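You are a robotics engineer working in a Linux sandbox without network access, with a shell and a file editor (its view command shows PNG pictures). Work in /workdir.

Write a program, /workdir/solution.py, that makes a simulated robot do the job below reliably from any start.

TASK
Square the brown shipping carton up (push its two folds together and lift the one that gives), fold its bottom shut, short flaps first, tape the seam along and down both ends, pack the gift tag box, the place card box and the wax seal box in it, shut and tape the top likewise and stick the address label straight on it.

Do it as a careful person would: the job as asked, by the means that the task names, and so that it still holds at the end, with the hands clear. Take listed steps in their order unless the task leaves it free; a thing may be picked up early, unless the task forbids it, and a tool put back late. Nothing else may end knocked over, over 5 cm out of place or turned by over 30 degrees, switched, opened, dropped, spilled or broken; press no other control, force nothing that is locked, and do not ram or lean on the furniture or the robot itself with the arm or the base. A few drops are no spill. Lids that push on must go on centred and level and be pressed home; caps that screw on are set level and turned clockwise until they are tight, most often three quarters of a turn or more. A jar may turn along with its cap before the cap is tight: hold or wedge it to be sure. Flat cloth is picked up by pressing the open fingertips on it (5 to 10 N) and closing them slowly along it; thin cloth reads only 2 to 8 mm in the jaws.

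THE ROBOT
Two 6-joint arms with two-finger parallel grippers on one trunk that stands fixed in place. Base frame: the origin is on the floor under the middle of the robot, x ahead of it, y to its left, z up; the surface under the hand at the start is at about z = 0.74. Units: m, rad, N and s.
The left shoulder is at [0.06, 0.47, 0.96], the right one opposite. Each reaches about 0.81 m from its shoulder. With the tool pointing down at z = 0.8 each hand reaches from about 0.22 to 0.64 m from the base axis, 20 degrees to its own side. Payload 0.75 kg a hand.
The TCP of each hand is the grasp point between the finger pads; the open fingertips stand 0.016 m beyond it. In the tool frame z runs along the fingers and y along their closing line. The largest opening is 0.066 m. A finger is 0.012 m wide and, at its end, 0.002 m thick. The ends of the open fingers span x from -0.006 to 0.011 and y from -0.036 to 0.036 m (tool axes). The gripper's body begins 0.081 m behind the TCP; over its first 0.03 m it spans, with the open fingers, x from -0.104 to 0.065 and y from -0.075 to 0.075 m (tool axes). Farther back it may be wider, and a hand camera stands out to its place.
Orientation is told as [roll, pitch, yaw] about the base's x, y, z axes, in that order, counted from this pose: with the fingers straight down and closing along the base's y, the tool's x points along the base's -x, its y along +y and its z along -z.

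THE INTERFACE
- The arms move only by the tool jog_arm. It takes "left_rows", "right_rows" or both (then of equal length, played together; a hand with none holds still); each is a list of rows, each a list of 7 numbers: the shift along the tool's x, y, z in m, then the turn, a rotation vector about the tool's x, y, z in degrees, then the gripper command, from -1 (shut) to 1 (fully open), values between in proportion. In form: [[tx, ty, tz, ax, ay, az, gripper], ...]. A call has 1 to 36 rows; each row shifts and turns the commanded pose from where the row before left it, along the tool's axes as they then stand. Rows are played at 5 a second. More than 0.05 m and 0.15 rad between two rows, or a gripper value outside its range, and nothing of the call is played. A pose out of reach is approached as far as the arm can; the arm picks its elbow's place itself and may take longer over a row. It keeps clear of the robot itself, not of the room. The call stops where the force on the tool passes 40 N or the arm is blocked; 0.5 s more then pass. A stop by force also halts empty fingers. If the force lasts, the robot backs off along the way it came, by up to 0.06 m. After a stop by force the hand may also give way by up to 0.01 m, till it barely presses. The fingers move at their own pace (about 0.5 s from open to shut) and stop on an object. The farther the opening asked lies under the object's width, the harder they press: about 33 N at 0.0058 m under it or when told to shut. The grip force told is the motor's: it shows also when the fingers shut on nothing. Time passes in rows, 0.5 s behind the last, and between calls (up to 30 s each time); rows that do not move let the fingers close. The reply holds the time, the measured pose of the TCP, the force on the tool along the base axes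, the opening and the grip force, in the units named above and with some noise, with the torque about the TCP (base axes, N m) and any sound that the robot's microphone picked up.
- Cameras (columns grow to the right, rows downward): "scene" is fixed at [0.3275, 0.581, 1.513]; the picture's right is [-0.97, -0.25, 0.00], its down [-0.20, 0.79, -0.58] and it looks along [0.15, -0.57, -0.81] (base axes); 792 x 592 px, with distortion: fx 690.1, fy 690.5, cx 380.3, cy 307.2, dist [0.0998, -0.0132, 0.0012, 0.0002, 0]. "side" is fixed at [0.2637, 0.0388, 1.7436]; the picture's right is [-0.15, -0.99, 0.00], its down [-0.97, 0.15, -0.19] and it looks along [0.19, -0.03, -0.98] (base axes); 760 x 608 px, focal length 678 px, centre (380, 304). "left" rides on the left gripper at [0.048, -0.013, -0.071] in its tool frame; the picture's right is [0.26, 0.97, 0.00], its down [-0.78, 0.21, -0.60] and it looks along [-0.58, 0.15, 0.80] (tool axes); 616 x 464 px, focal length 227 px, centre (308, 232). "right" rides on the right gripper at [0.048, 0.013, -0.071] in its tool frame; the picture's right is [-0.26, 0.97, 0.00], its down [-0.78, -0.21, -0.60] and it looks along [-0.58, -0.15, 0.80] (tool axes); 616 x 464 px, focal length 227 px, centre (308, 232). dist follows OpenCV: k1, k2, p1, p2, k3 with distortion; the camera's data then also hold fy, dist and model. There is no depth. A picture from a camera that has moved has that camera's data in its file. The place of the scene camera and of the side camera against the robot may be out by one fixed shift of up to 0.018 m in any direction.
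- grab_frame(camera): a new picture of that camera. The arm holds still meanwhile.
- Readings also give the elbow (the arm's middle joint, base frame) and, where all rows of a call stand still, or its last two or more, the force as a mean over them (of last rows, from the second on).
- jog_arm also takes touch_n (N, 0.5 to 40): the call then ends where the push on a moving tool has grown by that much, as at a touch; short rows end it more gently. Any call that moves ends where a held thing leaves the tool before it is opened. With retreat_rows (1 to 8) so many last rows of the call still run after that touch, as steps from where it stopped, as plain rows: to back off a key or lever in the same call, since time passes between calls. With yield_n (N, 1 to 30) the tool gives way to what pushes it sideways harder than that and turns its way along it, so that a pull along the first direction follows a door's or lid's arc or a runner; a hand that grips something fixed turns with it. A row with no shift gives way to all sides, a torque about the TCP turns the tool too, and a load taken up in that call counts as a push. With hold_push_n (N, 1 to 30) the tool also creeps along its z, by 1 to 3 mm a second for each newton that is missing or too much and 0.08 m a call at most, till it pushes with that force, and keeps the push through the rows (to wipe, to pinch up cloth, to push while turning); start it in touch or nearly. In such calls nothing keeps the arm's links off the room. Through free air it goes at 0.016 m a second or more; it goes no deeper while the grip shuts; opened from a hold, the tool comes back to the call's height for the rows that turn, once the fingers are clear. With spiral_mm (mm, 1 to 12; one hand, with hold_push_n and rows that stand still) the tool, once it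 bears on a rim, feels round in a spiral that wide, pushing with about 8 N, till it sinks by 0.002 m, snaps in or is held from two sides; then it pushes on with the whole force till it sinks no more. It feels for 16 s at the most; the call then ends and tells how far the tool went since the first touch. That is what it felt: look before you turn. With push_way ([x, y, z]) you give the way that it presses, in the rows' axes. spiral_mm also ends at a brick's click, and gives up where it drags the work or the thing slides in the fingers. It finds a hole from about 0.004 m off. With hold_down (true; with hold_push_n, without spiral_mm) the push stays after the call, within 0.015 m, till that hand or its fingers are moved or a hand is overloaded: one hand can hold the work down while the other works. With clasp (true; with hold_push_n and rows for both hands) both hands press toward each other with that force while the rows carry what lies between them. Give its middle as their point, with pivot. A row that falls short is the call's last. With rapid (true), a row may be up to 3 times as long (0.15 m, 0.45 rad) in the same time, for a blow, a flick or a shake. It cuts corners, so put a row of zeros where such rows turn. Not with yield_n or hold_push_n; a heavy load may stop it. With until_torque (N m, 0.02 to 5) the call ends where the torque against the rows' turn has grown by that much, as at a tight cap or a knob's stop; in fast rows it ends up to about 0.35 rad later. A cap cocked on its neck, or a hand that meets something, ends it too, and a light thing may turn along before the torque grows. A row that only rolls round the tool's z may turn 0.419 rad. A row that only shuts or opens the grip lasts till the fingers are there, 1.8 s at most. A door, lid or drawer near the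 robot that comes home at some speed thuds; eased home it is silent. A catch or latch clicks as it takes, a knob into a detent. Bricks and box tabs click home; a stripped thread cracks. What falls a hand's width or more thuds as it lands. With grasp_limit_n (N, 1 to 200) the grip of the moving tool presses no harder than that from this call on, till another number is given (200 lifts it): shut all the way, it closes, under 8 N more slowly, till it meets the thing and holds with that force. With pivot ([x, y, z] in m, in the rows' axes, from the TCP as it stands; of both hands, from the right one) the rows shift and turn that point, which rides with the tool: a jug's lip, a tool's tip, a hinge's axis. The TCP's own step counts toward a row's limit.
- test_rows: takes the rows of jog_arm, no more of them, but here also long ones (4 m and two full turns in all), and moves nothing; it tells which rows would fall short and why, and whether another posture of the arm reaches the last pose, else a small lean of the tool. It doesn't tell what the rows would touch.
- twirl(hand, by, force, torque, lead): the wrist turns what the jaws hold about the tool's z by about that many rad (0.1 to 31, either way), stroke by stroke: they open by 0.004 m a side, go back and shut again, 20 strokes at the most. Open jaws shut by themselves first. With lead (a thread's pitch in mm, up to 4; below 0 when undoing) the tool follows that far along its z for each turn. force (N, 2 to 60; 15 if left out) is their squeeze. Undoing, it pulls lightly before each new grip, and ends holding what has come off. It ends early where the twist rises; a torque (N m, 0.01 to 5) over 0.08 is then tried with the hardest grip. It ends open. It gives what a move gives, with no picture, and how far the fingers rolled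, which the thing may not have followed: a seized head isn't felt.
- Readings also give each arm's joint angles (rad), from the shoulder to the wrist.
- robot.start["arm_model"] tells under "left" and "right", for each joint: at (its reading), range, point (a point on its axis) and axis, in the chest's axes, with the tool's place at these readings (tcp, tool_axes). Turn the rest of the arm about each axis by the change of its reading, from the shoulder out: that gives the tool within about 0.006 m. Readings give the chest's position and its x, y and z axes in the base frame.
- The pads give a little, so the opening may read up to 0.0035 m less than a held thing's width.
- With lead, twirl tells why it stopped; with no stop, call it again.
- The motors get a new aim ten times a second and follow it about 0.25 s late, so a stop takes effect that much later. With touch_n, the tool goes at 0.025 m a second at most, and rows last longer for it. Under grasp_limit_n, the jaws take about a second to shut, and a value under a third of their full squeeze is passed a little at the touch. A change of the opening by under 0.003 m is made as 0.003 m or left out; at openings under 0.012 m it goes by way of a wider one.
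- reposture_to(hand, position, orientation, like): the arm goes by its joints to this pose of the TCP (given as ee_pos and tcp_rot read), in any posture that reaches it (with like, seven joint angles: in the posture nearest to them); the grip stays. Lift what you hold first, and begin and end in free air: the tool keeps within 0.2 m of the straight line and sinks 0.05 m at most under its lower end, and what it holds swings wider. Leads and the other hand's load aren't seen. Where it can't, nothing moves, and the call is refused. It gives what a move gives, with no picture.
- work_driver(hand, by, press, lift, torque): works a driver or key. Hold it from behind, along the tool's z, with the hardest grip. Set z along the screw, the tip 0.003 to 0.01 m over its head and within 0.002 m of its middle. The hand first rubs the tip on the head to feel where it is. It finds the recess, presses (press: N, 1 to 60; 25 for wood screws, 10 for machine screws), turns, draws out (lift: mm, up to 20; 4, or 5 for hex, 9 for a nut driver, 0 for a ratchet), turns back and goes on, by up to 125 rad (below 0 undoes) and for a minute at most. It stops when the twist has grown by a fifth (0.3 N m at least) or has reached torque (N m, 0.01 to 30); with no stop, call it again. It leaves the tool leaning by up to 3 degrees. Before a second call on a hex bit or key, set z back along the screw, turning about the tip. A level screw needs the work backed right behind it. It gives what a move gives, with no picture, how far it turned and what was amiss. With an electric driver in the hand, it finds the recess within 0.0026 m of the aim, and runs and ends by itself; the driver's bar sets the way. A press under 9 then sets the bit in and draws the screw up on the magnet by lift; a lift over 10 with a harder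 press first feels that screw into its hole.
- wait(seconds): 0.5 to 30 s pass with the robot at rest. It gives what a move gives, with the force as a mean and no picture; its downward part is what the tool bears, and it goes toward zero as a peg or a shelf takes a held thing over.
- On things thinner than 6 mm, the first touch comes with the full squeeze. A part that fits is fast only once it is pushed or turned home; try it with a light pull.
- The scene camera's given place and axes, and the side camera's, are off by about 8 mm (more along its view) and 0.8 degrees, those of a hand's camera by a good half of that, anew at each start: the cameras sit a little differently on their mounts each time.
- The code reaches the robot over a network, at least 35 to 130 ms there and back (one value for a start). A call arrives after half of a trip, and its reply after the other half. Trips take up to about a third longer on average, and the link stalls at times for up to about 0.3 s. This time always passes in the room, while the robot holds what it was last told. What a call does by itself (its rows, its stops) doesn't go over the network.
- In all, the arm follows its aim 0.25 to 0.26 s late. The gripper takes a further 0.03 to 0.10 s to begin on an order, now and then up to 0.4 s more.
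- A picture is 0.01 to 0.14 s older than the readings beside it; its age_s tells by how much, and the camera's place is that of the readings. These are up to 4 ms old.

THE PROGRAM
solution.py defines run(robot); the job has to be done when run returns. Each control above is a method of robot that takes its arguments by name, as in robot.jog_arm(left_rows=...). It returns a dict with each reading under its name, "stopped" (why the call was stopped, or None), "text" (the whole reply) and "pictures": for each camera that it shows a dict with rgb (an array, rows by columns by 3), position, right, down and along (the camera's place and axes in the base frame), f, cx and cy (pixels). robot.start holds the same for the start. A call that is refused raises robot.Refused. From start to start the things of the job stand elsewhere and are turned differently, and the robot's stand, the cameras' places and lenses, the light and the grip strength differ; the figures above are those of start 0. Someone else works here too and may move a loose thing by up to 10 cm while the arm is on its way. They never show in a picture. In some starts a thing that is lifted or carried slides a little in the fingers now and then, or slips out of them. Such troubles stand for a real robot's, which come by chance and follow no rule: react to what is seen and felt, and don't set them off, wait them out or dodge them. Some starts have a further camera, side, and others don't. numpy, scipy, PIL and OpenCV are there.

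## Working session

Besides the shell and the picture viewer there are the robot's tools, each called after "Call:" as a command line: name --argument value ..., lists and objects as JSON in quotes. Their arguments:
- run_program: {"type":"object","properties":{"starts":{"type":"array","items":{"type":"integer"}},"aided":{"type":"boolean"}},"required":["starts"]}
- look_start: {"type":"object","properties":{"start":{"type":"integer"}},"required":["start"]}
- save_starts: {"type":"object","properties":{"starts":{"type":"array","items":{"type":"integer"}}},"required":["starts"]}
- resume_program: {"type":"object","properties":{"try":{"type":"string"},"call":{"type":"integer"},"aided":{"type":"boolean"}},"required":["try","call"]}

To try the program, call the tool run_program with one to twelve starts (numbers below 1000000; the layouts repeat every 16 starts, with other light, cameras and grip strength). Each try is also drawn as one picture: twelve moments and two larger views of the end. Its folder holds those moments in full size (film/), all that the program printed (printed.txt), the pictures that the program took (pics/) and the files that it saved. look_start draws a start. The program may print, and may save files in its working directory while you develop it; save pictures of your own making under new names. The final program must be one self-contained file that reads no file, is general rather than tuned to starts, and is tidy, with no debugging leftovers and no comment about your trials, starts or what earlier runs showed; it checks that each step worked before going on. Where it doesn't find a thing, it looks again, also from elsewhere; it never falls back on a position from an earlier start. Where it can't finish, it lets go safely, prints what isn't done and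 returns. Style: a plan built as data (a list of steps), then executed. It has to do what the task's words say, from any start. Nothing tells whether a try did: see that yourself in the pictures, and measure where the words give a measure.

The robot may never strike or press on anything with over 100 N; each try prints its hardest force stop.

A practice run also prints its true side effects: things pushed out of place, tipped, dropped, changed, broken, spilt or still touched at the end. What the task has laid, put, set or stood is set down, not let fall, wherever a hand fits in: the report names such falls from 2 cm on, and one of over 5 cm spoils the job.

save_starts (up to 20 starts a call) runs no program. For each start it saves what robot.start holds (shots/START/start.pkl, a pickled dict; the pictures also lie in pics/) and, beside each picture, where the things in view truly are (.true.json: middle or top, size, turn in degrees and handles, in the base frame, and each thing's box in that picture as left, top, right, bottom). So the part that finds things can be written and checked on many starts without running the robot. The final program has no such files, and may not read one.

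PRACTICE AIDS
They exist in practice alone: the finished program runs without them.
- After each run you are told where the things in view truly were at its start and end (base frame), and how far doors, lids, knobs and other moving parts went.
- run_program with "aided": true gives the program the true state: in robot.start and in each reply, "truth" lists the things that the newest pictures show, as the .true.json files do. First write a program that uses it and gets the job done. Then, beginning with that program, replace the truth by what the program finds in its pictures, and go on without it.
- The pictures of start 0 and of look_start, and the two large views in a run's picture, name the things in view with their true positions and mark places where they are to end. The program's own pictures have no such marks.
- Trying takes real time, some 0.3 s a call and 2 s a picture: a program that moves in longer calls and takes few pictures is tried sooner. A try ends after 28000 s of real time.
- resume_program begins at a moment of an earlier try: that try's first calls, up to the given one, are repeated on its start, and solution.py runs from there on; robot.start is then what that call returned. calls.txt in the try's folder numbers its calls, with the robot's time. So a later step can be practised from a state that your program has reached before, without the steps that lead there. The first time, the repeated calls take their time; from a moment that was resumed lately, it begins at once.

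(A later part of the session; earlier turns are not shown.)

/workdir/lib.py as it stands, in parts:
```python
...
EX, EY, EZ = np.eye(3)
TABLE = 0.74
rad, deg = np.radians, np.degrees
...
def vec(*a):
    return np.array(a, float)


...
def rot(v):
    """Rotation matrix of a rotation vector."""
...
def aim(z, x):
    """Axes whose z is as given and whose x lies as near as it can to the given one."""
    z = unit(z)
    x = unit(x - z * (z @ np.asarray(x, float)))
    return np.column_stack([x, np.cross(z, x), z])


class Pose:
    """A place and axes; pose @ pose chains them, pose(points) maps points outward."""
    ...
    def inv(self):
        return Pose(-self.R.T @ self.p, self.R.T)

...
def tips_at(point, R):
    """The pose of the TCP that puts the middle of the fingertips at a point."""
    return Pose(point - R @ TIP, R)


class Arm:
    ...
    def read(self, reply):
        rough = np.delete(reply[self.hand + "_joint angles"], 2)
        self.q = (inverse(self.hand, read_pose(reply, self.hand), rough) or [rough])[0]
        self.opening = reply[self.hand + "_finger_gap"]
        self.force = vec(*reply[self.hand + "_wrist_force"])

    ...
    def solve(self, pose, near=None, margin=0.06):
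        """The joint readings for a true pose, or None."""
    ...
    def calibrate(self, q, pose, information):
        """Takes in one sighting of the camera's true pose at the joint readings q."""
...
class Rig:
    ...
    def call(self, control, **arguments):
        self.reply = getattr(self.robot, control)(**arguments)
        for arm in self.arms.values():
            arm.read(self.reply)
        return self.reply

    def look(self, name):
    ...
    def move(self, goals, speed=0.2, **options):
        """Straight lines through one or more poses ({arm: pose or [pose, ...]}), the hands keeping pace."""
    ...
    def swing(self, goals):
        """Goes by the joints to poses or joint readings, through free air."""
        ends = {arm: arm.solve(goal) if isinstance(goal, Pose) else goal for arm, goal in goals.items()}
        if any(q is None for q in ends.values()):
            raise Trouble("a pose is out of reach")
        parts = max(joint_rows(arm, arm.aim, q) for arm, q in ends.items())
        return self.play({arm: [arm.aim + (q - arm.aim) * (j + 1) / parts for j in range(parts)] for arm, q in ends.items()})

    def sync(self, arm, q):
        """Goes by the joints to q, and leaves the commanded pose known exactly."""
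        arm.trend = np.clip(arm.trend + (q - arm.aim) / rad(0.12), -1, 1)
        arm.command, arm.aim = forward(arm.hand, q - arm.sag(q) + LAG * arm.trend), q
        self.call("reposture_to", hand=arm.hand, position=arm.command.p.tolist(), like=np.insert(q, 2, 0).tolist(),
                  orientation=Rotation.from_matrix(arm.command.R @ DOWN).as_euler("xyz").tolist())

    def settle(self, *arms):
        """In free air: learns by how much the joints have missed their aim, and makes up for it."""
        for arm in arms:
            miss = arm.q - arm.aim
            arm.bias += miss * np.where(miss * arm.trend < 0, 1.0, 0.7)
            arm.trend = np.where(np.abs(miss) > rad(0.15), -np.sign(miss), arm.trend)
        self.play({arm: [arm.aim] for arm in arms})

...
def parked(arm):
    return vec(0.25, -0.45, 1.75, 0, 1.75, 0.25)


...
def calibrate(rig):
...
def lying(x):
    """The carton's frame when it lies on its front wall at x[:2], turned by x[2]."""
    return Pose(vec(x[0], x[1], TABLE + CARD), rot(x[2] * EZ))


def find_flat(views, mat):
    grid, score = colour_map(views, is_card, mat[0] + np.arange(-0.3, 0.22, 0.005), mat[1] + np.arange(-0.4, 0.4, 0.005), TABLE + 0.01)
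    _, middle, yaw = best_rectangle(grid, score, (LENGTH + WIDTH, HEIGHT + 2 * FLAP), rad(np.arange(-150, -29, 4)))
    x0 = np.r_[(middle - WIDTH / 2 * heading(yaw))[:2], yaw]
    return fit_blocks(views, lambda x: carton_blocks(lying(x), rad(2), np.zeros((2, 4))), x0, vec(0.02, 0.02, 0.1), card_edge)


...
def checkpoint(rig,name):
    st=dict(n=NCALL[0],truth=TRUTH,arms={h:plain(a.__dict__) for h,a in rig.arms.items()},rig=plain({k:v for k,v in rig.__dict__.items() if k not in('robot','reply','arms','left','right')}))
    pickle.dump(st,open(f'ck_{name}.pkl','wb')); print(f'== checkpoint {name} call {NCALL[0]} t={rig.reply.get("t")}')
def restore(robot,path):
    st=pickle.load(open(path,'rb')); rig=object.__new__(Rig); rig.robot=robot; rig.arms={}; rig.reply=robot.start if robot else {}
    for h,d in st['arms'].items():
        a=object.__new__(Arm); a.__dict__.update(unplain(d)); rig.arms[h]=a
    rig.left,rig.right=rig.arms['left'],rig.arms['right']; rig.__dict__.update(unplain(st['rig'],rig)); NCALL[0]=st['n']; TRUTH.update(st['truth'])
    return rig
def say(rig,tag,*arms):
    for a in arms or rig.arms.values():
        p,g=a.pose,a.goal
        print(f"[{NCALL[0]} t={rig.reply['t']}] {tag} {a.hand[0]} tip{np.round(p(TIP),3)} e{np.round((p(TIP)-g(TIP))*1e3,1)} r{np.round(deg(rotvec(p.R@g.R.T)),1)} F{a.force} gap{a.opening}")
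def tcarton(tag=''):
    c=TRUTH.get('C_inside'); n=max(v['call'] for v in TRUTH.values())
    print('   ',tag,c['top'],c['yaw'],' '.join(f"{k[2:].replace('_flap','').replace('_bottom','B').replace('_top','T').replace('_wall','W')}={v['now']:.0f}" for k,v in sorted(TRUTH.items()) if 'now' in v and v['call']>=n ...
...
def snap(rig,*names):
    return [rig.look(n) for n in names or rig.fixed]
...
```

```bash
cd /workdir; cat src/b_vis.py src/d_models.py src/z_dev.py mk
```

```text
# ---------------------------------------------------------------- pictures

def camera_pose(picture):
    axes = np.column_stack([picture["right"], picture["down"], picture["along"]])
    return Pose(picture["position"], Rotation.from_matrix(axes).as_matrix())


class View:
    """A picture with its camera. Its features are log brightness, log green/red and log green/blue."""

    def __init__(self, name, picture, pose, white=(5.45, 0, 0.02)):
        self.name, self.pose, self.rgb = name, pose, np.asarray(picture["rgb"])
        self.f = vec(picture["f"], picture.get("fy", picture["f"]))
        self.c = vec(picture["cx"], picture["cy"])
        self.dist = picture.get("dist")
        self.size = vec(*self.rgb.shape[1::-1])
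        self.log = log = np.log(cv2.GaussianBlur(self.rgb.astype(np.float32), (0, 0), 0.6) + 12)
        self.feat = np.dstack([log.mean(2), log[..., 1] - log[..., 0], log[..., 1] - log[..., 2]])
        self.balance(white)

    def balance(self, white):
        """Stacks the features, counted from those of the bare table, on the picture's own colours."""
        self.white = white
        self.stack = np.dstack([self.feat - np.float32(white), np.exp(self.log)])

    def depth(self, points):
        return (np.asarray(points) - self.pose.p) @ self.pose.R[:, 2]

    def project(self, points, pose=None):
        pose = pose or self.pose
        X = (np.asarray(points, float) - pose.p) @ pose.R
        xy = X[..., :2] / np.maximum(X[..., 2:], 1e-3)
        if self.dist is not None:
            k1, k2, p1, p2, k3 = self.dist
            x, y = xy[..., 0], xy[..., 1]
            r2 = np.minimum(x * x + y * y, 2.0)
            k = 1 + r2 * (k1 + r2 * (k2 + r2 * k3))
            xy = np.stack([x * k + 2 * p1 * x * y + p2 * (r2 + 2 * x * x),
                           y * k + p1 * (r2 + 2 * y * y) + 2 * p2 * x * y], -1)
        return xy * self.f + self.c

    def inside(self, uv, margin=2):
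        return ((uv > margin) & (uv < self.size - 1 - margin)).all(-1)

    def sample(self, uv, image=None):
        image = self.feat if image is None else image
        flat = uv.reshape(-1, 2).astype(np.float32)
        grid = np.vstack([flat, np.zeros((1000 - len(flat) % 1000, 2), np.float32)]).reshape(-1, 1000, 2)
        out = cv2.remap(image, grid[..., 0], grid[..., 1], cv2.INTER_LINEAR, borderMode=cv2.BORDER_REPLICATE)
        return out.reshape((-1,) + image.shape[2:])[:len(flat)].reshape(uv.shape[:-1] + image.shape[2:])

    def across(self, points, along, outward):
        """Where edge points lie in the picture, the edge's normal there, and pixels per metre along it."""
        uv = self.project(points)
        t = self.project(points + 1e-3 * along) - uv
        n = t[:, ::-1] * (-1, 1) / (norm(t, axis=1, keepdims=True) + 1e-12)
        k = ((self.project(points + 1e-3 * outward) - uv) * n).sum(1)
        return uv, n * np.where(k < 0, -1, 1)[:, None], np.abs(k) * 1e3

    def profile(self, uv, n, reach, image=None):
        """Half-pixel steps across an edge: the steps, what is seen there, and whether it is in the picture."""
        d = np.arange(-reach, reach + 0.01, 0.5)
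        line = uv[:, None] + d[None, :, None] * n[:, None]
        t = (n[:, ::-1] * (-1.5, 1.5))[:, None]
        return d, sum(self.sample(line + k * t, image) for k in (-1, 0, 1)) / 3, self.inside(line)


def peak(d, score):
    """Place and height of each row's highest score."""
    k = np.clip(score.argmax(1), 1, len(d) - 2)
    a, b, c = (score[np.arange(len(k)), k + j] for j in (-1, 0, 1))
    return d[k] + 0.5 * np.clip(0.5 * (a - c) / np.minimum(a - 2 * b + c, -1e-9), -1, 1), b * (b >= a) * (b >= c)


def along_lines(lines, step):
    """Points on (from, to, outward) lines, with the lines' directions and outward directions."""
    out = []
    for a, b, outward in lines:
        a, b = np.asarray(a, float), np.asarray(b, float)
        k = max(2, round(norm(b - a) / step))
        out.append([a + (b - a) * ((np.arange(k) + 0.5) / k)[:, None], np.tile(unit(b - a), (k, 1)),
                    np.tile(vec(*outward), (k, 1))])
    return [np.vstack(part) for part in zip(*out)]


def soften(r):
    """Residuals whose squares sum to a Cauchy loss."""
    return np.sign(r) * np.sqrt(np.log1p(r * r))


def table_grid(xs, ys, z):
    X, Y = np.meshgrid(xs, ys, indexing="ij")
    return np.stack([X, Y, np.full_like(X, z)], -1)


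# ---------------------------------------------------------------- the cutting mat, as a ruler for all cameras

MAT_HALF = vec(0.2, 0.22, 0)
MAT_RIM = along_lines([((k * 0.2, -0.22, 0), (k * 0.2, 0.22, 0), (k, 0, 0)) for k in (1, -1)]
                      + [((-0.2, k * 0.22, 0), (0.2, k * 0.22, 0), (0, k, 0)) for k in (1, -1)], 0.005)
MAT_GRID = along_lines([((x, -0.2, 0), (x, 0.2, 0), EX) for x in np.arange(-0.18, 0.18, 0.05)]
                       + [((-0.18, y, 0), (0.18, y, 0), EY) for y in np.arange(-0.2, 0.21, 0.05)], 0.01)


def find_mat(views):
    """Middle of the mat: the place that holds the most green and the least bare table."""
    grid = table_grid(np.arange(0.1, 1.0, 0.004), np.arange(-0.5, 0.5, 0.004), TABLE)
    score = np.zeros(grid.shape[:2], np.float32)
    for view in views:
        uv = view.project(grid)
        f = view.sample(uv)
        bare = (f[..., 0] > 4.9) & (np.abs(f[..., 1]) < 0.1) & (f[..., 2] < 0.15)
        score += ((f[..., 1] > 0.18) * 1.0 - bare) * view.inside(uv) / len(views)
    score = cv2.boxFilter(score, -1, (110, 100))
    return grid[np.unravel_index(score.argmax(), score.shape)] if score.max() > 0.08 else None


def mat_marks(view, mat, reach, grid):
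    """Points of the mat's rim or grid lines, with where they are seen and the normal there."""
    points, along, outward = MAT_GRID if grid else MAT_RIM
    points = points + mat
    uv, n, scale = view.across(points, along, outward)
    ok = view.inside(uv, 6 if grid else -reach) & (view.depth(points) > 0.03) & (scale > (300 if grid else 100))
    points, uv, n = points[ok], uv[ok], n[ok]
    if not len(points):
        return points, uv, n
    d, f, seen = view.profile(uv, n, reach + 3)
    if grid:
        a, mid, b = f[:, 2:-10], f[:, 6:-6], f[:, 10:-2]
        good = (np.minimum(a[..., 1], b[..., 1]) > 0.15) & (np.abs(a[..., 0] - b[..., 0]) < 0.12)
        score = (mid[..., 0] - 0.5 * (a[..., 0] + b[..., 0])) / 0.03
    else:
        a, b, light = f[:, :-12], f[:, 12:], np.exp(f[..., 0])
        good = ((a[..., 1] - b[..., 1] > 0.12) & (a[..., 1] > 0.1) & (b[..., 0] - a[..., 0] > 0.15)
                & (b[..., 2] < 0.17) & seen[:, :-12] & seen[:, 12:])
        score = (light[:, 7:-5] - light[:, 5:-7]) / 6
    off, height = peak(d[6:-6], score * good)
    return points[height > 1], (uv + off[:, None] * n)[height > 1], n[height > 1]


def table_white(view, mat):
    """The features of the bare table round the mat."""
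    points = mat + MAT_RIM[0] + 0.015 * MAT_RIM[2]
    uv = view.project(points)
    f = view.sample(uv)[view.inside(uv) & (view.depth(points) > 0.03)]
    f = f[(f[:, 0] > 4.6) & (np.abs(f[:, 1]) < 0.13) & (np.abs(f[:, 2]) < 0.16)]
    return np.median(f[f[:, 0] >= np.median(f[:, 0])], 0) if len(f) > 20 else view.white


def align_to_mat(view, mat, shift, turn, reaches):
    """Moves the view's camera so that the mat fits. Returns the fit's information matrix, or None."""
    given, x = view.pose, np.zeros(6)

    def moved(x):
        return Pose(given.p + x[:3], rot(x[3:]) @ given.R)

    def misses(x):
        return ((view.project(points, moved(x)) - uv) * n).sum(1)

    for reach in reaches:
        marks = [mat_marks(view, mat, reach, grid) for grid in ((False, True) if reach <= 3 else (False,))]
        points, uv, n = (np.vstack(part) for part in zip(*marks))
        if len(points) < 25:
            view.pose = given
            return None
        fit = least_squares(lambda x: np.r_[0.5 * soften(misses(x) / max(0.4, reach / 6)), x[:3] / shift, x[3:] / turn],
                            x, x_scale=[0.01] * 3 + [0.03] * 3, max_nfev=30)
        x = fit.x
        view.pose = moved(x)
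    if np.mean(np.abs(misses(x)) < 0.7) < 0.85:
        view.pose = given
        return None
    view.grid_marks = len(marks[-1][0])
    return fit.jac.T @ fit.jac


# ---------------------------------------------------------------- fitting block models to pictures

CORNERS = np.array([[x, y, z] for x in (-1, 1) for y in (-1, 1) for z in (-1, 1)], float)


def block_edges(half, step):
    """Points on a block's twelve edges, with each edge's direction and the normals of its two faces."""
    out = []
    for i in range(3):
        j, k = (i + 1) % 3, (i + 2) % 3
        count = int(2 * half[i] / step)
        for a in (-1, 1):
            for b in (-1, 1):
                for t in (np.arange(count) + 0.5) / max(count, 1) * 2 - 1:
                    e = np.eye(3)
                    out.append([t * half[i] * e[i] + a * half[j] * e[j] + b * half[k] * e[k], e[i], a * e[j], b * e[k]])
    return np.array(out)


def silhouette(view, blocks):
    mask = np.zeros(view.rgb.shape[:2], np.uint8)
    for pose, half in blocks:
        corners = pose(CORNERS * half)
        if view.depth(corners).min() > 0.005:
            hull = cv2.convexHull(np.int32(np.clip(view.project(corners), -4000, 4000) * 16))
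            cv2.fillConvexPoly(mask, hull, 1, shift=4)
    return mask


def edge_marks(view, points, along, outward, reach, gate):
    """Which edge points are found in the picture, where, and the normal there. gate(inner, outer) tells by colour."""
    uv, n, _ = view.across(points, along, outward)
    d, f, seen = view.profile(uv, n, reach + 2.5, view.stack)
    good = gate(f[:, :-10, :3], f[:, 10:, :3]) & seen[:, :-10] & seen[:, 10:]
    slope = norm(f[:, 6:-4, 3:] - f[:, 4:-6, 3:], axis=-1)
    off, height = peak(d[5:-5], slope * good / (1 + (d[5:-5] / (1.5 * reach)) ** 2))
    return height > 5, uv + off[:, None] * n, n


def fit_blocks(views, model, x0, spread, gate, reaches=(0.02, 0.01, 0.005, 0.003), step=0.008):
    """Fits the outline of model(x), a list of (pose, half sizes), to the views. Returns x, its spread and its support."""
    edges = [block_edges(half, step) for _, half in model(x0)]
    x, marks, fit = np.array(x0, float), [], None

    def points(x):
        return np.vstack([pose(e[:, 0]) for (pose, _), e in zip(model(x), edges)])

    def misses(x):
        at = points(x)
        return np.concatenate([((view.project(at[index]) - uv) * n).sum(1) / px for view, index, uv, n, px in marks])

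    for reach in reaches:
        blocks, at, marks, offered = model(x), points(x), [], 0
        along, n1, n2 = (np.vstack([e[:, k] @ pose.R.T for (pose, _), e in zip(blocks, edges)]) for k in (1, 2, 3))
        for view in views:
            ray = at - view.pose.p
            index = np.flatnonzero(((ray * n1).sum(1) * (ray * n2).sum(1) < 0) & (view.depth(at) > 0.03)
                                   & view.inside(view.project(at), 4))
            if len(index) == 0:
                continue
            uv, n, _ = view.across(at[index], along[index], (n1 + n2)[index])
            mask = silhouette(view, blocks)
            index = index[(view.sample(uv + 2 * n, mask) == 0) & (view.sample(uv + 4 * n, mask) == 0)]
            if len(index) == 0:
                continue
            px = float(np.clip(round(reach * view.f[0] / np.median(view.depth(at[index]))), 2, 30))
            found, uv, n = edge_marks(view, at[index], along[index], (n1 + n2)[index], px, gate)
            marks.append((view, index[found], uv[found], n[found], max(0.6, px / 5)))
            offered += len(index)
        if sum(len(m[1]) for m in marks) < 8:
            return np.array(x0, float), np.array(spread, float), 0.0
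        fit = least_squares(lambda y: np.r_[0.6 * soften(misses(x0 + y * spread)), y], (x - x0) / spread, max_nfev=15)
        x = x0 + fit.x * spread
    return x, np.sqrt(np.diag(np.linalg.inv(fit.jac.T @ fit.jac))) * spread, np.sum(np.abs(misses(x)) < 1.5) / offered


def is_card(f):
    return (f[..., 1] < -0.05) & (f[..., 1] > -0.33) & (f[..., 2] > 0.08) & (f[..., 2] - f[..., 1] > 0.2)


def is_tape(f):
    return (f[..., 2] > 0.5) & (f[..., 1] < -0.12) & (f[..., 2] > -1.25 * f[..., 1])


def is_robot(f):
    return (f[..., 0] < -0.75) & (np.abs(f[..., 1]) < 0.13) & (np.abs(f[..., 2]) < 0.15)


def card_edge(inner, outer):
    return ((is_card(inner) | is_tape(inner)) & ~is_robot(outer)
            & ((outer[..., 2] - outer[..., 1] < 0.16) | ((outer[..., 1] < -0.36) & ~is_tape(outer))))


# ---------------------------------------------------------------- the carton

LENGTH, WIDTH, HEIGHT, CARD, FLAP = 0.21, 0.15, 0.091, 0.0035, 0.076
WALLS = ("front", "right", "back", "left")


def carton_blocks(pose, shear, flaps):
    """The carton's walls and flaps. Its frame lies in the middle of the front wall's inner face: x toward the right
    wall, y toward the top, z into the carton. shear is 90 degrees when square; flaps[end][wall], bottom first, is 0
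    for a flap in line with its wall and 90 degrees for a shut one."""
    side = WIDTH * vec(np.cos(shear), 0, np.sin(shear))
    corners = [-LENGTH / 2 * EX, LENGTH / 2 * EX, LENGTH / 2 * EX + side, -LENGTH / 2 * EX + side]
    blocks = []
    for k in range(4):
        a, b = corners[k], corners[(k + 1) % 4]
        x = unit(b - a)
        z = np.cross(x, EY)
        wall = pose @ Pose((a + b) / 2 - CARD / 2 * z, np.column_stack([x, EY, z]))
        span, high = (LENGTH / 2, HEIGHT / 2) if k % 2 == 0 else (WIDTH / 2, HEIGHT / 2 - 0.004)
        blocks.append((wall, vec(span, high, CARD / 2)))
        for end, sign in enumerate((-1, 1)):
            flap = wall @ Pose(sign * high * EY, rot(sign * flaps[end][k] * EX)) @ Pose(sign * FLAP / 2 * EY)
            blocks.append((flap, vec(span - (0.002 if k % 2 == 0 else 0.005), FLAP / 2, CARD / 2)))
    return blocks


def colour_map(views, test, xs, ys, z):
    """The share of views in which a level plane shows that colour, less those in which it shows another."""
    grid = table_grid(xs, ys, z)
    score = np.zeros(grid.shape[:2], np.float32)
    for view in views:
        uv = view.project(grid)
        f = view.sample(uv, view.stack)[..., :3]
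        score += np.where(test(f), 1.0, np.where(is_robot(f), 0.0, -1.0)) * view.inside(uv) / len(views)
    return grid, score


def best_rectangle(grid, score, size, yaws):
    """The place and yaw of the rectangle that covers the most score."""
    cell, best = grid[1, 0, 0] - grid[0, 0, 0], (-np.inf, None, None)
    r = int(norm(size) / 2 / cell) + 1
    offsets = table_grid(np.arange(-r, r + 1) * cell, np.arange(-r, r + 1) * cell, 0)
    for yaw in yaws:
        kernel = (np.abs(offsets @ rot(yaw * EZ))[..., :2] < np.asarray(size) / 2).all(-1).astype(np.float32)
        cover = cv2.filter2D(score, -1, kernel / kernel.sum(), borderType=cv2.BORDER_CONSTANT)
        if cover.max() > best[0]:
            best = (cover.max(), grid[np.unravel_index(cover.argmax(), cover.shape)], yaw)
    return best


def lying(x):
    """The carton's frame when it lies on its front wall at x[:2], turned by x[2]."""
    return Pose(vec(x[0], x[1], TABLE + CARD), rot(x[2] * EZ))


def find_flat(views, mat):
    grid, score = colour_map(views, is_card, mat[0] + np.arange(-0.3, 0.22, 0.005), mat[1] + np.arange(-0.4, 0.4, 0.005), TABLE + 0.01)
    _, middle, yaw = best_rectangle(grid, score, (LENGTH + WIDTH, HEIGHT + 2 * FLAP), rad(np.arange(-150, -29, 4)))
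    x0 = np.r_[(middle - WIDTH / 2 * heading(yaw))[:2], yaw]
    return fit_blocks(views, lambda x: carton_blocks(lying(x), rad(2), np.zeros((2, 4))), x0, vec(0.02, 0.02, 0.1), card_edge)


# ---- dev harness
import os, sys, pickle, time
np.set_printoptions(precision=4, suppress=True, linewidth=200)
LOG=[]; TRUTH={}; NCALL=[0]
def short(n): return n.replace('brown shipping carton','C').replace(' ','_')
class Spy:
    def __init__(s,robot): s._r=robot; s.start=robot.start; s.Refused=robot.Refused; s.rig=None; s.note(robot.start)
    def note(s,rep):
        for t in rep.get('truth',[]): TRUTH[short(t['name'])]=dict(t,call=NCALL[0])
    def __getattr__(s,name):
        def f(**kw):
            rep=getattr(s._r,name)(**kw); NCALL[0]+=1; s.note(rep)
            if rep['stopped']: print(f'[{NCALL[0]}] STOP',rep['stopped'][:110])
            extra=[l for l in rep['text'].split('\n') if not l.startswith(('t:','left_','right_','chest','left joints','right joints','stopped','taken'))]
            if extra: print(f'[{NCALL[0]}]   >>',extra)
            LOG.append(dict(n=NCALL[0],name=name,kw={k:v for k,v in kw.items() if not k.endswith('_rows')},hands=[k[:-5] for k in kw if k.endswith('_rows')],
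                rep={k:v for k,v in rep.items() if k!='pictures'},
                cams={k:{a:b for a,b in c.items() if a!='rgb'} for k,c in rep.get('pictures',{}).items()},
                arms={h:dict(aim=a.aim.copy(),trend=a.trend.copy(),bias=a.bias.copy(),cmd=(a.command.p,a.command.R),err=a.error.copy(),load=a.load,push=a.push.copy()) for h,a in s.rig.arms.items()} if s.rig else None))
            for k,c in rep.get('pictures',{}).items():
                os.makedirs('im',exist_ok=True); cv2.imwrite(f'im/{NCALL[0]:03d}_{k}.png',np.asarray(c['rgb'])[...,::-1])
            return rep
        return f
def plain(o):
    if isinstance(o,Arm): return {'@':'ArmRef','hand':o.hand}
    if type(o).__name__ in globals() and hasattr(o,'__dict__'): return {'@':type(o).__name__,**{k:plain(v) for k,v in o.__dict__.items()}}
    if isinstance(o,dict): return {k:plain(v) for k,v in o.items()}
    if isinstance(o,(list,tuple)): return type(o)(plain(v) for v in o)
    return o
def unplain(o,rig=None):
    if isinstance(o,dict):
        if o.get('@')=='ArmRef': return rig.arms[o['hand']]
        if '@' in o:
            x=object.__new__(globals()[o['@']]); x.__dict__.update({k:unplain(v,rig) for k,v in o.items() if k!='@'}); return x
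        return {k:unplain(v,rig) for k,v in o.items()}
    if isinstance(o,(list,tuple)): return type(o)(unplain(v,rig) for v in o)
    return o
def checkpoint(rig,name):
    st=dict(n=NCALL[0],truth=TRUTH,arms={h:plain(a.__dict__) for h,a in rig.arms.items()},rig=plain({k:v for k,v in rig.__dict__.items() if k not in('robot','reply','arms','left','right')}))
    pickle.dump(st,open(f'ck_{name}.pkl','wb')); print(f'== checkpoint {name} call {NCALL[0]} t={rig.reply.get("t")}')
def restore(robot,path):
    st=pickle.load(open(path,'rb')); rig=object.__new__(Rig); rig.robot=robot; rig.arms={}; rig.reply=robot.start if robot else {}
    for h,d in st['arms'].items():
        a=object.__new__(Arm); a.__dict__.update(unplain(d)); rig.arms[h]=a
    rig.left,rig.right=rig.arms['left'],rig.arms['right']; rig.__dict__.update(unplain(st['rig'],rig)); NCALL[0]=st['n']; TRUTH.update(st['truth'])
    return rig
def say(rig,tag,*arms):
    for a in arms or rig.arms.values():
        p,g=a.pose,a.goal
        print(f"[{NCALL[0]} t={rig.reply['t']}] {tag} {a.hand[0]} tip{np.round(p(TIP),3)} e{np.round((p(TIP)-g(TIP))*1e3,1)} r{np.round(deg(rotvec(p.R@g.R.T)),1)} F{a.force} gap{a.opening}")
def tcarton(tag=''):
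    c=TRUTH.get('C_inside'); n=max(v['call'] for v in TRUTH.values())
    print('   ',tag,c['top'],c['yaw'],' '.join(f"{k[2:].replace('_flap','').replace('_bottom','B').replace('_top','T').replace('_wall','W')}={v['now']:.0f}" for k,v in sorted(TRUTH.items()) if 'now' in v and v['call']>=n-1))
def draw(view,blocks,col=(255,0,0),k=1,im=None):
    if im is None: im=cv2.resize(view.rgb[...,::-1],None,fx=k,fy=k,interpolation=cv2.INTER_CUBIC)
    for pose,half in blocks:
        P=pose(CORNERS*half)
        if view.depth(P).min()<0.005: continue
        uv=np.int32(((view.project(P)+0.5)*k-0.5)*16)
        for i in range(8):
            for j in range(i):
                if np.sum(CORNERS[i]!=CORNERS[j])==1: cv2.line(im,tuple(uv[i]),tuple(uv[j]),col,1,cv2.LINE_AA,4)
    return im
def crop(view,im,centre,size,k=1,out=480):
    uv=(view.project(centre)+0.5)*k; r=size/2*view.f[0]/view.depth(centre)*k
    M=np.array([[out/2/r,0,out/2-uv[0]*out/2/r],[0,out/2/r,out/2-uv[1]*out/2/r]])
    return cv2.warpAffine(im,M,(out,out),flags=cv2.INTER_CUBIC)
def snap(rig,*names):
    return [rig.look(n) for n in names or rig.fixed]
def run(robot):
    sys.stdout=open('out.txt','w',buffering=1)
    spy=Spy(robot)
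    rig=restore(spy,RESUME) if RESUME else Rig(spy)
    spy.rig=rig
    try: main(rig)
    except Trouble as e: print('TROUBLE',e)
    finally: pickle.dump(LOG,open('log.pkl','wb'))
RESUME=None
#!/bin/bash
cd /workdir; cat src/[a-y]_*.py src/z_dev.py > lib.py; cat lib.py "$@" > solution.py; python3 -m py_compile solution.py
```

```bash
cd /workdir; cat > e.py <<'EOF'

def main(rig):
    calibrate(rig)
    for a in rig.arms.values():
        print(a.hand,len(a.sightings),'off',deg(a.error[:6]),'base',a.error[6:9]*1e3,'cam',a.error[9:12]*1e3,deg(a.error[12:]))
    print('mat',rig.mat)
    views=snap(rig)
    x,sd,sup=find_flat(views,rig.mat)
    print('flat',x,deg(x[2]),sd,sup, TRUTH['C'])
    rig.flat=x
    checkpoint(rig,'cal')
    # tracking test
    for arm in (rig.left,rig.right):
        s=arm.side
        for k,(p,z) in enumerate([((0.42,0.15*s,0.86),(0.2,-0.3*s,-1)),((0.5,0.05*s,0.82),(0.4,-0.5*s,-1)),((0.45,0.2*s,0.82),(0.1,-0.1*s,-1)),((0.35,0.1*s,0.9),(0.3,-0.3*s,-1))]):
            g=tips_at(vec(*p),aim(z,vec(-1,0,0)))
            if k==0: rig.swing({arm:g})
            else: rig.move({arm:g})
            say(rig,'go',arm)
            rig.settle(arm); say(rig,'settled',arm)
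        rig.swing({arm:parked(arm)})
EOF
./mk e.py
```

```text
(no output)
```

Call:
run_program --starts '[8]' --aided true

```text
start 8: the program ran to its end; ended at 57 s after 46 calls; force stops 0; side effects: none; picture: runs/008_start8/film.png
truly, at the start (base frame, m): gift tag box middle [0.448, -0.432, 0.764], turned -111.0 degrees; brown shipping carton inside top [0.383, -0.049, 0.818], turned -82.0 degrees; place card box middle [0.387, -0.563, 0.763], turned -111.0 degrees; wax seal box middle [0.343, -0.469, 0.766], turned -111.0 degrees; address label middle [0.301, 0.236, 0.815], turned -111.0 degrees; brown shipping carton left bottom flap middle [0.339, -0.024, 0.748], turned to 0.0 degrees (shut 90.0, open 0.0); brown shipping carton left wall middle [0.418, -0.013, 0.748], turned to 2.0 degrees (shut 90.0, open 0.0); brown shipping carton front bottom flap middle [0.339, -0.055, 0.742], turned to 0.0 degrees (shut 90.0, open 0.0); brown shipping carton back bottom flap middle [0.36, -0.203, 0.751], turned to 0.0 degrees (shut 90.0, open 0.0); brown shipping carton left top flap middle [0.497, -0.002, 0.748], turned to 0.0 degrees (shut 90.0, open 0.0); brown shipping carton back wall middle [0.443, -0.192, 0.751], turned to 178.0 degrees (shut 90.0, open 0.0); brown shipping carton front top flap middle [0.505, -0.032, 0.742], turned to 0.0 degrees (shut 90.0, open 0.0); label feeder middle [0.343, 0.22, 0.777], turned -111.0 degrees; order board middle [0.393, -0.491, 0.744], turned -111.0 degrees; brown shipping carton back top flap middle [0.526, -0.18, 0.751], turned to 0.0 degrees (shut 90.0, open 0.0); red tape gun middle [0.516, 0.278, 0.769], turned -88.0 degrees
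truly, at the end (base frame, m): brown shipping carton middle [0.422, -0.043, 0.742], turned -82.0 degrees; gift tag box middle [0.448, -0.432, 0.764], turned -111.0 degrees; brown shipping carton inside top [0.383, -0.049, 0.818], turned -82.0 degrees; place card box middle [0.387, -0.563, 0.763], turned -111.0 degrees; wax seal box middle [0.343, -0.469, 0.766], turned -111.0 degrees; address label middle [0.301, 0.236, 0.815], turned -111.0 degrees; label feeder middle [0.343, 0.22, 0.777], turned -111.0 degrees; order board middle [0.393, -0.491, 0.744], turned -111.0 degrees
truly, parts that move: brown shipping carton left bottom flap turns from 90 (shut) to 0 (open) degrees: 0 at the start, 0 to 0 on the way, 0 at the end; brown shipping carton left wall turns from 90 (shut) to 0 (open) degrees: 2 at the start, 2 to 2 on the way, 2 at the end; brown shipping carton front bottom flap turns from 90 (shut) to 0 (open) degrees: 0 at the start, 0 to 0 on the way, 0 at the end; brown shipping carton back bottom flap turns from 90 (shut) to 0 (open) degrees: 0 at the start, 0 to 0 on the way, 0 at the end; brown shipping carton left top flap turns from 90 (shut) to 0 (open) degrees: 0 at the start, 0 to 0 on the way, 0 at the end; brown shipping carton back wall turns from 90 (shut) to 0 (open) degrees: 178 at the start, 178 to 178 on the way, 178 at the end; brown shipping carton front top flap turns from 90 (shut) to 0 (open) degrees: 0 at the start, 0 to 0 on the way, 0 at the end; brown shipping carton back top flap turns from 90 (shut) to 0 (open) degrees: 0 at the start, 0 to 0 on the way, 0 at the end
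```

```bash
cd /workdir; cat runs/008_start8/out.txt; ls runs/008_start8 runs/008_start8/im
```

```text
left 5 off [-0.3674 -0.456  -0.0016  2.7363  2.7178  2.185 ] base [ 3.0531  6.1399 -1.2445] cam [-0.8039  1.0141  1.5346] [ 0.1737  0.3954 -0.0704]
right 5 off [ 0.7845  0.0084  0.4534 -4.0866  0.3053 -0.8397] base [-8.0418  7.8044  0.3979] cam [-2.5996  0.4055  0.1618] [ 0.053  -0.0552 -0.0424]
mat [ 0.456 -0.068  0.74 ]
flat [ 0.4132 -0.0404 -1.4332] -82.1150569165824 [0.0002 0.0002 0.0011] 0.8255528255528255 {'name': 'brown shipping carton', 'centre': [0.422, -0.043, 0.742], 'size': [0.21, 0.091, 0.004], 'yaw': -82.0, 'tilt': 0, 'foot_top_z': [0.74, 0.743], 'call': 28}
== checkpoint cal call 28 t=30.9
[29 t=33.9] go l tip[0.419 0.149 0.858] e[-1.1 -1.3 -2.2] r[ 0.1  0.5 -0.1] F[-0.9  0.7  2.6] gap0.0661
[30 t=34.6] settled l tip[0.421 0.149 0.861] e[ 1.2 -1.1  0.7] r[ 0.  -0.4  0. ] F[ 6.9 -5.1 -3.9] gap0.0661
[31 t=36.0] go l tip[0.501 0.05  0.824] e[ 0.9 -0.1  3.6] r[-0.3 -0.3  0.4] F[-7.9  6.8  2.5] gap0.0661
[32 t=36.8] settled l tip[0.501 0.049 0.821] e[ 0.9 -1.2  1. ] r[-0.3 -0.3 -0.2] F[-7.9  6.9  1.5] gap0.0661
[33 t=38.2] go l tip[0.45  0.201 0.819] e[ 0.3  1.3 -1. ] r[-0.1 -0.1  0. ] F[ 8.4 -5.  -4.4] gap0.0661
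[34 t=39.0] settled l tip[0.45  0.201 0.82 ] e[-0.3  1.3  0.1] r[ 0.2  0.  -0.6] F[ 1.4 -0.3 -6.5] gap0.0661
[35 t=40.6] go l tip[0.35  0.098 0.9  ] e[ 0.2 -2.4  0.3] r[ 0.   0.1 -0.1] F[ 6.6 -8.4 -1.4] gap0.0661
[36 t=41.3] settled l tip[0.349 0.1   0.901] e[-1.1 -0.2  0.9] r[ 0.  -0.1 -0.1] F[ 6.4 -8.1 -2. ] gap0.0661
[38 t=46.7] go r tip[ 0.417 -0.15   0.859] e[-3.2 -0.2 -1.1] r[-0.4  0.5  0.1] F[-5.7 -4.5  1.5] gap0.0661
[39 t=47.6] settled r tip[ 0.42  -0.15   0.857] e[-0.2 -0.4 -2.6] r[-0.2  0.2 -0.3] F[-5.9 -3.3  0.3] gap0.0661
[40 t=49.0] go r tip[ 0.504 -0.047  0.823] e[4.1 2.7 3.2] r[ 0.6 -0.5 -0.1] F[-7.7 -6.2  2.4] gap0.0661
[41 t=49.8] settled r tip[ 0.501 -0.051  0.816] e[ 1.5 -1.1 -3.7] r[ 0.  -0.3 -0.4] F[10.8  7.7 -5. ] gap0.0661
[42 t=51.1] go r tip[ 0.451 -0.202  0.817] e[ 1.2 -2.5 -2.6] r[ 0.1 -0.3  0. ] F[ 9.   4.9 -4.8] gap0.0661
[43 t=51.9] settled r tip[ 0.45  -0.201  0.821] e[ 0.3 -0.8  1.1] r[-0.3 -0.   0. ] F[ 0.6  0.5 -4.9] gap0.0661
[44 t=53.4] go r tip[ 0.346 -0.1    0.899] e[-4.   0.2 -1.1] r[-0.3  0.1  0.1] F[ 5.8  8.  -1.9] gap0.0661
[45 t=54.2] settled r tip[ 0.351 -0.099  0.901] e[1.2 1.3 0.9] r[0.3 0.1 0. ] F[-4.9 -6.1  0.1] gap0.0661
runs/008_start8:
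calls.txt
ck_cal.pkl
film
film.png
im
log.pkl
out.txt
pics
printed.txt
solution.py

runs/008_start8/im:
003_scene.png
004_side.png
006_left.png
008_left.png
010_left.png
012_left.png
014_left.png
017_right.png
019_right.png
021_right.png
023_right.png
025_right.png
027_scene.png
028_side.png
```

```bash
cd /workdir; cat > e.py <<'EOF'
RESUME='/workdir/runs/008_start8/ck_cal.pkl'
def main(rig):
    L,R=rig.left,rig.right
    for y in (0.0,-0.14):
        arm=L if y>-0.05 else R
        for d in (0.24,0.28,0.32):
            eye=vec(0.70-d,y,0.98)
            poses=[Pose(eye, aim(vec(0.70,y,0.92) - eye, rot(a*EX)@vec(0,-1,0))) @ arm.eye().inv() for a in (0,0.3,-0.3)]
            q=[arm.solve(p) for p in poses]; q=[x for x in q if x is not None]
            if q: break
        print(y,d,q)
        if q:
            rig.sync(arm,q[0]); rig.look(arm.hand); rig.sync(arm,parked(arm))
    C=lying(rig.flat); u,v=C.R[:,0],C.R[:,1]; o=vec(*C.p[:2],TABLE)
    def tilt(d,t): return d*np.sin(rad(t))-EZ*np.cos(rad(t))
    RL=aim(tilt(u,12),u)
    def RR(t): return aim(tilt(-u,t),-v)
    pl=o-0.122*u; pr=o+0.275*u
    L.grip=0.8; R.grip=-1
    rig.swing({L:tips_at(pl+0.08*EZ,RL),R:tips_at(pr+0.08*EZ,RR(25))})
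    rig.move({L:tips_at(pl+0.02*EZ,RL),R:tips_at(pr+0.02*EZ,RR(25))}); rig.settle(L,R); say(rig,'above')
    rig.move({L:tips_at(pl-0.008*EZ,RL),R:tips_at(pr-0.002*EZ,RR(25))},0.05); say(rig,'down'); snap(rig,'scene','left','right'); tcarton()
    rig.move({R:tips_at(o+0.24*u-0.002*EZ,RR(25))},0.04); say(rig,'squeeze'); tcarton(); snap(rig,'scene'); tcarton()
    def arc(th,r=0.135): return o+(0.099+r*np.cos(rad(th)))*u+r*np.sin(rad(th))*EZ
    for th in (8,16,30,45):
        rig.move({R:tips_at(arc(th),RR(25+th*0.4))},0.05); say(rig,f'arc{th}'); tcarton(); snap(rig,'scene'); tcarton()
    checkpoint(rig,'a45')
    rig.move({R:tips_at(arc(45)+0.1*u,RR(40))},0.1); say(rig,'off'); snap(rig,'scene','side'); tcarton()
    rig.call('wait',seconds=3); snap(rig,'scene'); tcarton()
EOF
./mk e.py
```

```text
(no output)
```

Call:
resume_program --try "008_start8" --call 28 --aided true

```text
start 8: the program crashed; ended at 31 s after 1 calls; force stops 0; side effects: none; picture: runs/009_start8/film.png
truly, at the start (base frame, m): gift tag box middle [0.448, -0.432, 0.764], turned -111.0 degrees; brown shipping carton inside top [0.383, -0.049, 0.818], turned -82.0 degrees; place card box middle [0.387, -0.563, 0.763], turned -111.0 degrees; wax seal box middle [0.343, -0.469, 0.766], turned -111.0 degrees; address label middle [0.301, 0.236, 0.815], turned -111.0 degrees; brown shipping carton left bottom flap middle [0.339, -0.024, 0.748], turned to 0.0 degrees (shut 90.0, open 0.0); brown shipping carton left wall middle [0.418, -0.013, 0.748], turned to 2.0 degrees (shut 90.0, open 0.0); brown shipping carton front bottom flap middle [0.339, -0.055, 0.742], turned to 0.0 degrees (shut 90.0, open 0.0); brown shipping carton back bottom flap middle [0.36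, -0.203, 0.751], turned to 0.0 degrees (shut 90.0, open 0.0); brown shipping carton left top flap middle [0.497, -0.002, 0.748], turned to 0.0 degrees (shut 90.0, open 0.0); brown shipping carton back wall middle [0.443, -0.192, 0.751], turned to 178.0 degrees (shut 90.0, open 0.0); brown shipping carton front top flap middle [0.505, -0.032, 0.742], turned to 0.0 degrees (shut 90.0, open 0.0); label feeder middle [0.343, 0.22, 0.777], turned -111.0 degrees; order board middle [0.393, -0.491, 0.744], turned -111.0 degrees; brown shipping carton back top flap middle [0.526, -0.18, 0.751], turned to 0.0 degrees (shut 90.0, open 0.0); red tape gun middle [0.516, 0.278, 0.769], turned -88.0 degrees
truly, at the end (base frame, m): gift tag box middle [0.448, -0.432, 0.764], turned -111.0 degrees; brown shipping carton inside top [0.383, -0.049, 0.818], turned -82.0 degrees; place card box middle [0.387, -0.563, 0.763], turned -111.0 degrees; wax seal box middle [0.343, -0.469, 0.766], turned -111.0 degrees; address label middle [0.301, 0.236, 0.815], turned -111.0 degrees; order board middle [0.393, -0.491, 0.744], turned -111.0 degrees; label feeder middle [0.343, 0.22, 0.777], turned -111.0 degrees
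truly, parts that move: brown shipping carton left bottom flap turns from 90 (shut) to 0 (open) degrees: 0 at the start, 0 to 0 on the way, 0 at the end; brown shipping carton left wall turns from 90 (shut) to 0 (open) degrees: 2 at the start, 2 to 2 on the way, 2 at the end; brown shipping carton front bottom flap turns from 90 (shut) to 0 (open) degrees: 0 at the start, 0 to 0 on the way, 0 at the end; brown shipping carton back bottom flap turns from 90 (shut) to 0 (open) degrees: 0 at the start, 0 to 0 on the way, 0 at the end; brown shipping carton left top flap turns from 90 (shut) to 0 (open) degrees: 0 at the start, 0 to 0 on the way, 0 at the end; brown shipping carton back wall turns from 90 (shut) to 0 (open) degrees: 178 at the start, 178 to 178 on the way, 178 at the end; brown shipping carton front top flap turns from 90 (shut) to 0 (open) degrees: 0 at the start, 0 to 0 on the way, 0 at the end; brown shipping carton back top flap turns from 90 (shut) to 0 (open) degrees: 0 at the start, 0 to 0 on the way, 0 at the end
Traceback (most recent call last):
  File "solution.py", line 789, in run
    try: main(rig)
         ~~~~^^^^^
  File "solution.py", line 805, in main
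    rig.sync(arm,q[0]); rig.look(arm.hand); rig.sync(arm,parked(arm))
    ~~~~~~~~^^^^^^^^^^
  File "solution.py", line 488, in sync
    self.call("reposture_to", hand=arm.hand, position=arm.command.p.tolist(), like=np.insert(q, 2, 0).tolist(),
    ~~~~~~~~~^^^^^^^^^^^^^^^^^^^^^^^^^^^^^^^^^^^^^^^^^^^^^^^^^^^^^^^^^^^^^^^^^^^^^^^^^^^^^^^^^^^^^^^^^^^^^^^^^^
  File "solution.py", line 419, in call
    self.reply = getattr(self.robot, control)(**arguments)
                 ~~~~~~~~~~~~~~~~~~~~~~~~~~~~^^^^^^^^^^^^^
  File "solution.py", line 726, in f
    rep=getattr(s._r,name)(**kw); NCALL[0]+=1; s.note(rep)
Refused: it found no way there; nothing moved
```

```bash
cd /workdir; python3 - <<'EOF'
import re
s=open('src/z_dev.py').read()
s=s.replace("    except Trouble as e: print('TROUBLE',e)\n","    except Exception as e:\n        import traceback; traceback.print_exc(file=sys.stdout)\n")
open('src/z_dev.py','w').write(s)
s=open('e.py').read()
s=s.replace("rot(a*EX)@vec(0,-1,0)","rot(a*EX)@vec(0,1,0)").replace("rig.sync(arm,q[0]); rig.look(arm.hand); rig.sync(arm,parked(arm))","rig.swing({arm:q[0]}); rig.look(arm.hand); rig.swing({arm:parked(arm)})")
open('e.py','w').write(s)
EOF
./mk e.py; python3 - <<'EOF'
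import sys; sys.path.insert(0,'/workdir')
from lib import *
rig=restore(None,'/workdir/runs/008_start8/ck_cal.pkl')
L,R=rig.left,rig.right
for y in (0.0,-0.14):
    arm=L if y>-0.05 else R
    for d in (0.24,0.28,0.32):
        eye=vec(0.70-d,y,0.98)
        poses=[Pose(eye, aim(vec(0.70,y,0.92) - eye, rot(a*EX)@vec(0,1,0))) @ arm.eye().inv() for a in (0,0.3,-0.3)]
        print(y,d,[arm.solve(p) for p in poses],poses[0].p)
EOF
```

```text
0.0 0.24 [None, None, array([ 0.9112,  0.8544,  0.7439, -0.5512,  0.9466,  0.9365])] [ 0.5409 -0.0005  0.9576]
0.0 0.28 [array([ 1.0078,  0.8679,  0.7091, -0.6928,  1.1596,  0.8247]), None, array([ 0.9757,  0.7174,  1.0028, -0.6673,  0.8604,  1.1001])] [ 0.5016 -0.0005  0.9603]
0.0 0.32 [array([ 1.0749,  0.7453,  0.9414, -0.765 ,  1.1071,  0.9656]), array([ 1.1046,  0.9185,  0.6349, -0.8233,  1.3816,  0.6769]), array([ 1.0448,  0.6221,  1.1779, -0.7683,  0.8309,  1.2482])] [ 0.4621 -0.0005  0.9624]
-0.14 0.24 [array([ 0.7082,  0.4966,  1.3537, -0.5302,  0.8242,  0.7905]), array([ 0.6562,  0.4292,  1.4849, -0.4142,  0.5889,  0.9182]), array([ 0.759 ,  0.578 ,  1.2283, -0.6496,  1.0321,  0.645 ])] [ 0.5412 -0.1427  0.9555]
-0.14 0.28 [array([ 0.7733,  0.3927,  1.5302, -0.6398,  0.7893,  0.9478]), array([ 0.7201,  0.3266,  1.6551, -0.5764,  0.5447,  1.1173]), array([ 0.8245,  0.4738,  1.4116, -0.7295,  1.0069,  0.7856])] [ 0.502  -0.1427  0.9583]
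-0.14 0.32 [array([ 0.8461,  0.3041,  1.6742, -0.7324,  0.7875,  1.0941]), array([ 0.7929,  0.2367,  1.797 , -0.7281,  0.5397,  1.3138]), array([ 0.8967,  0.3874,  1.5581, -0.7901,  1.011 ,  0.9105])] [ 0.4626 -0.1427  0.9604]
```

Call:
resume_program --try "008_start8" --call 28 --aided true

```text
start 8: the program ran to its end; ended at 63 s after 28 calls; force stops 0; side effects: none; picture: runs/010_start8/film.png
truly, at the start (base frame, m): gift tag box middle [0.448, -0.432, 0.764], turned -111.0 degrees; brown shipping carton inside top [0.383, -0.049, 0.818], turned -82.0 degrees; place card box middle [0.387, -0.563, 0.763], turned -111.0 degrees; wax seal box middle [0.343, -0.469, 0.766], turned -111.0 degrees; address label middle [0.301, 0.236, 0.815], turned -111.0 degrees; brown shipping carton left bottom flap middle [0.339, -0.024, 0.748], turned to 0.0 degrees (shut 90.0, open 0.0); brown shipping carton left wall middle [0.418, -0.013, 0.748], turned to 2.0 degrees (shut 90.0, open 0.0); brown shipping carton front bottom flap middle [0.339, -0.055, 0.742], turned to 0.0 degrees (shut 90.0, open 0.0); brown shipping carton back bottom flap middle [0.36, -0.203, 0.751], turned to 0.0 degrees (shut 90.0, open 0.0); brown shipping carton left top flap middle [0.497, -0.002, 0.748], turned to 0.0 degrees (shut 90.0, open 0.0); brown shipping carton back wall middle [0.443, -0.192, 0.751], turned to 178.0 degrees (shut 90.0, open 0.0); brown shipping carton front top flap middle [0.505, -0.032, 0.742], turned to 0.0 degrees (shut 90.0, open 0.0); label feeder middle [0.343, 0.22, 0.777], turned -111.0 degrees; order board middle [0.393, -0.491, 0.744], turned -111.0 degrees; brown shipping carton back top flap middle [0.526, -0.18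, 0.751], turned to 0.0 degrees (shut 90.0, open 0.0); red tape gun middle [0.516, 0.278, 0.769], turned -88.0 degrees
truly, at the end (base frame, m): brown shipping carton middle [0.411, -0.033, 0.742], turned -81.0 degrees; gift tag box middle [0.448, -0.432, 0.764], turned -111.0 degrees; brown shipping carton inside top [0.372, -0.04, 0.818], turned -81.0 degrees; place card box middle [0.387, -0.563, 0.763], turned -111.0 degrees; wax seal box middle [0.343, -0.469, 0.766], turned -111.0 degrees; address label middle [0.301, 0.236, 0.815], turned -111.0 degrees; brown shipping carton left wall middle [0.406, -0.004, 0.748], turned to 2.0 degrees (shut 90.0, open 0.0); brown shipping carton left top flap middle [0.485, 0.009, 0.748], turned to 0.2 degrees (shut 90.0, open 0.0); brown shipping carton left bottom flap middle [0.327, -0.017, 0.748], turned to 0.2 degrees (shut 90.0, open 0.0); brown shipping carton front top flap middle [0.493, -0.02, 0.742], turned to 0.2 degrees (shut 90.0, open 0.0); label feeder middle [0.343, 0.22, 0.777], turned -111.0 degrees; brown shipping carton front bottom flap middle [0.328, -0.047, 0.742], turned to 0.2 degrees (shut 90.0, open 0.0); brown shipping carton right wall middle [0.44, -0.211, 0.744], turned to 2.0 degrees (shut 90.0, open 0.0); brown shipping carton back wall middle [0.435, -0.181, 0.751], turned to 178.0 degrees (shut 90.0, open 0.0); brown shipping carton right bottom flap middle [0.361, -0.224, 0.744], turned to -0.0 degrees (shut 90.0, open 0.0); order board middle [0.393, -0.491, 0.744], turned -111.0 degrees
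truly, parts that move: brown shipping carton left bottom flap turns from 90 (shut) to 0 (open) degrees: 0 at the start, 0 to 0.2 on the way, 0.2 at the end; brown shipping carton left wall turns from 90 (shut) to 0 (open) degrees: 2 at the start, 2 to 2 on the way, 2 at the end; brown shipping carton front bottom flap turns from 90 (shut) to 0 (open) degrees: 0 at the start, 0 to 0.2 on the way, 0.2 at the end; brown shipping carton back bottom flap turns from 90 (shut) to 0 (open) degrees: 0 at the start, 0 to 0 on the way, 0 at the end; brown shipping carton left top flap turns from 90 (shut) to 0 (open) degrees: 0 at the start, 0 to 0.2 on the way, 0.2 at the end; brown shipping carton back wall turns from 90 (shut) to 0 (open) degrees: 178 at the start, 178 to 178 on the way, 178 at the end; brown shipping carton front top flap turns from 90 (shut) to 0 (open) degrees: 0 at the start, 0 to 0.2 on the way, 0.2 at the end; brown shipping carton back top flap turns from 90 (shut) to 0 (open) degrees: 0 at the start, 0 to 0 on the way, 0 at the end
```

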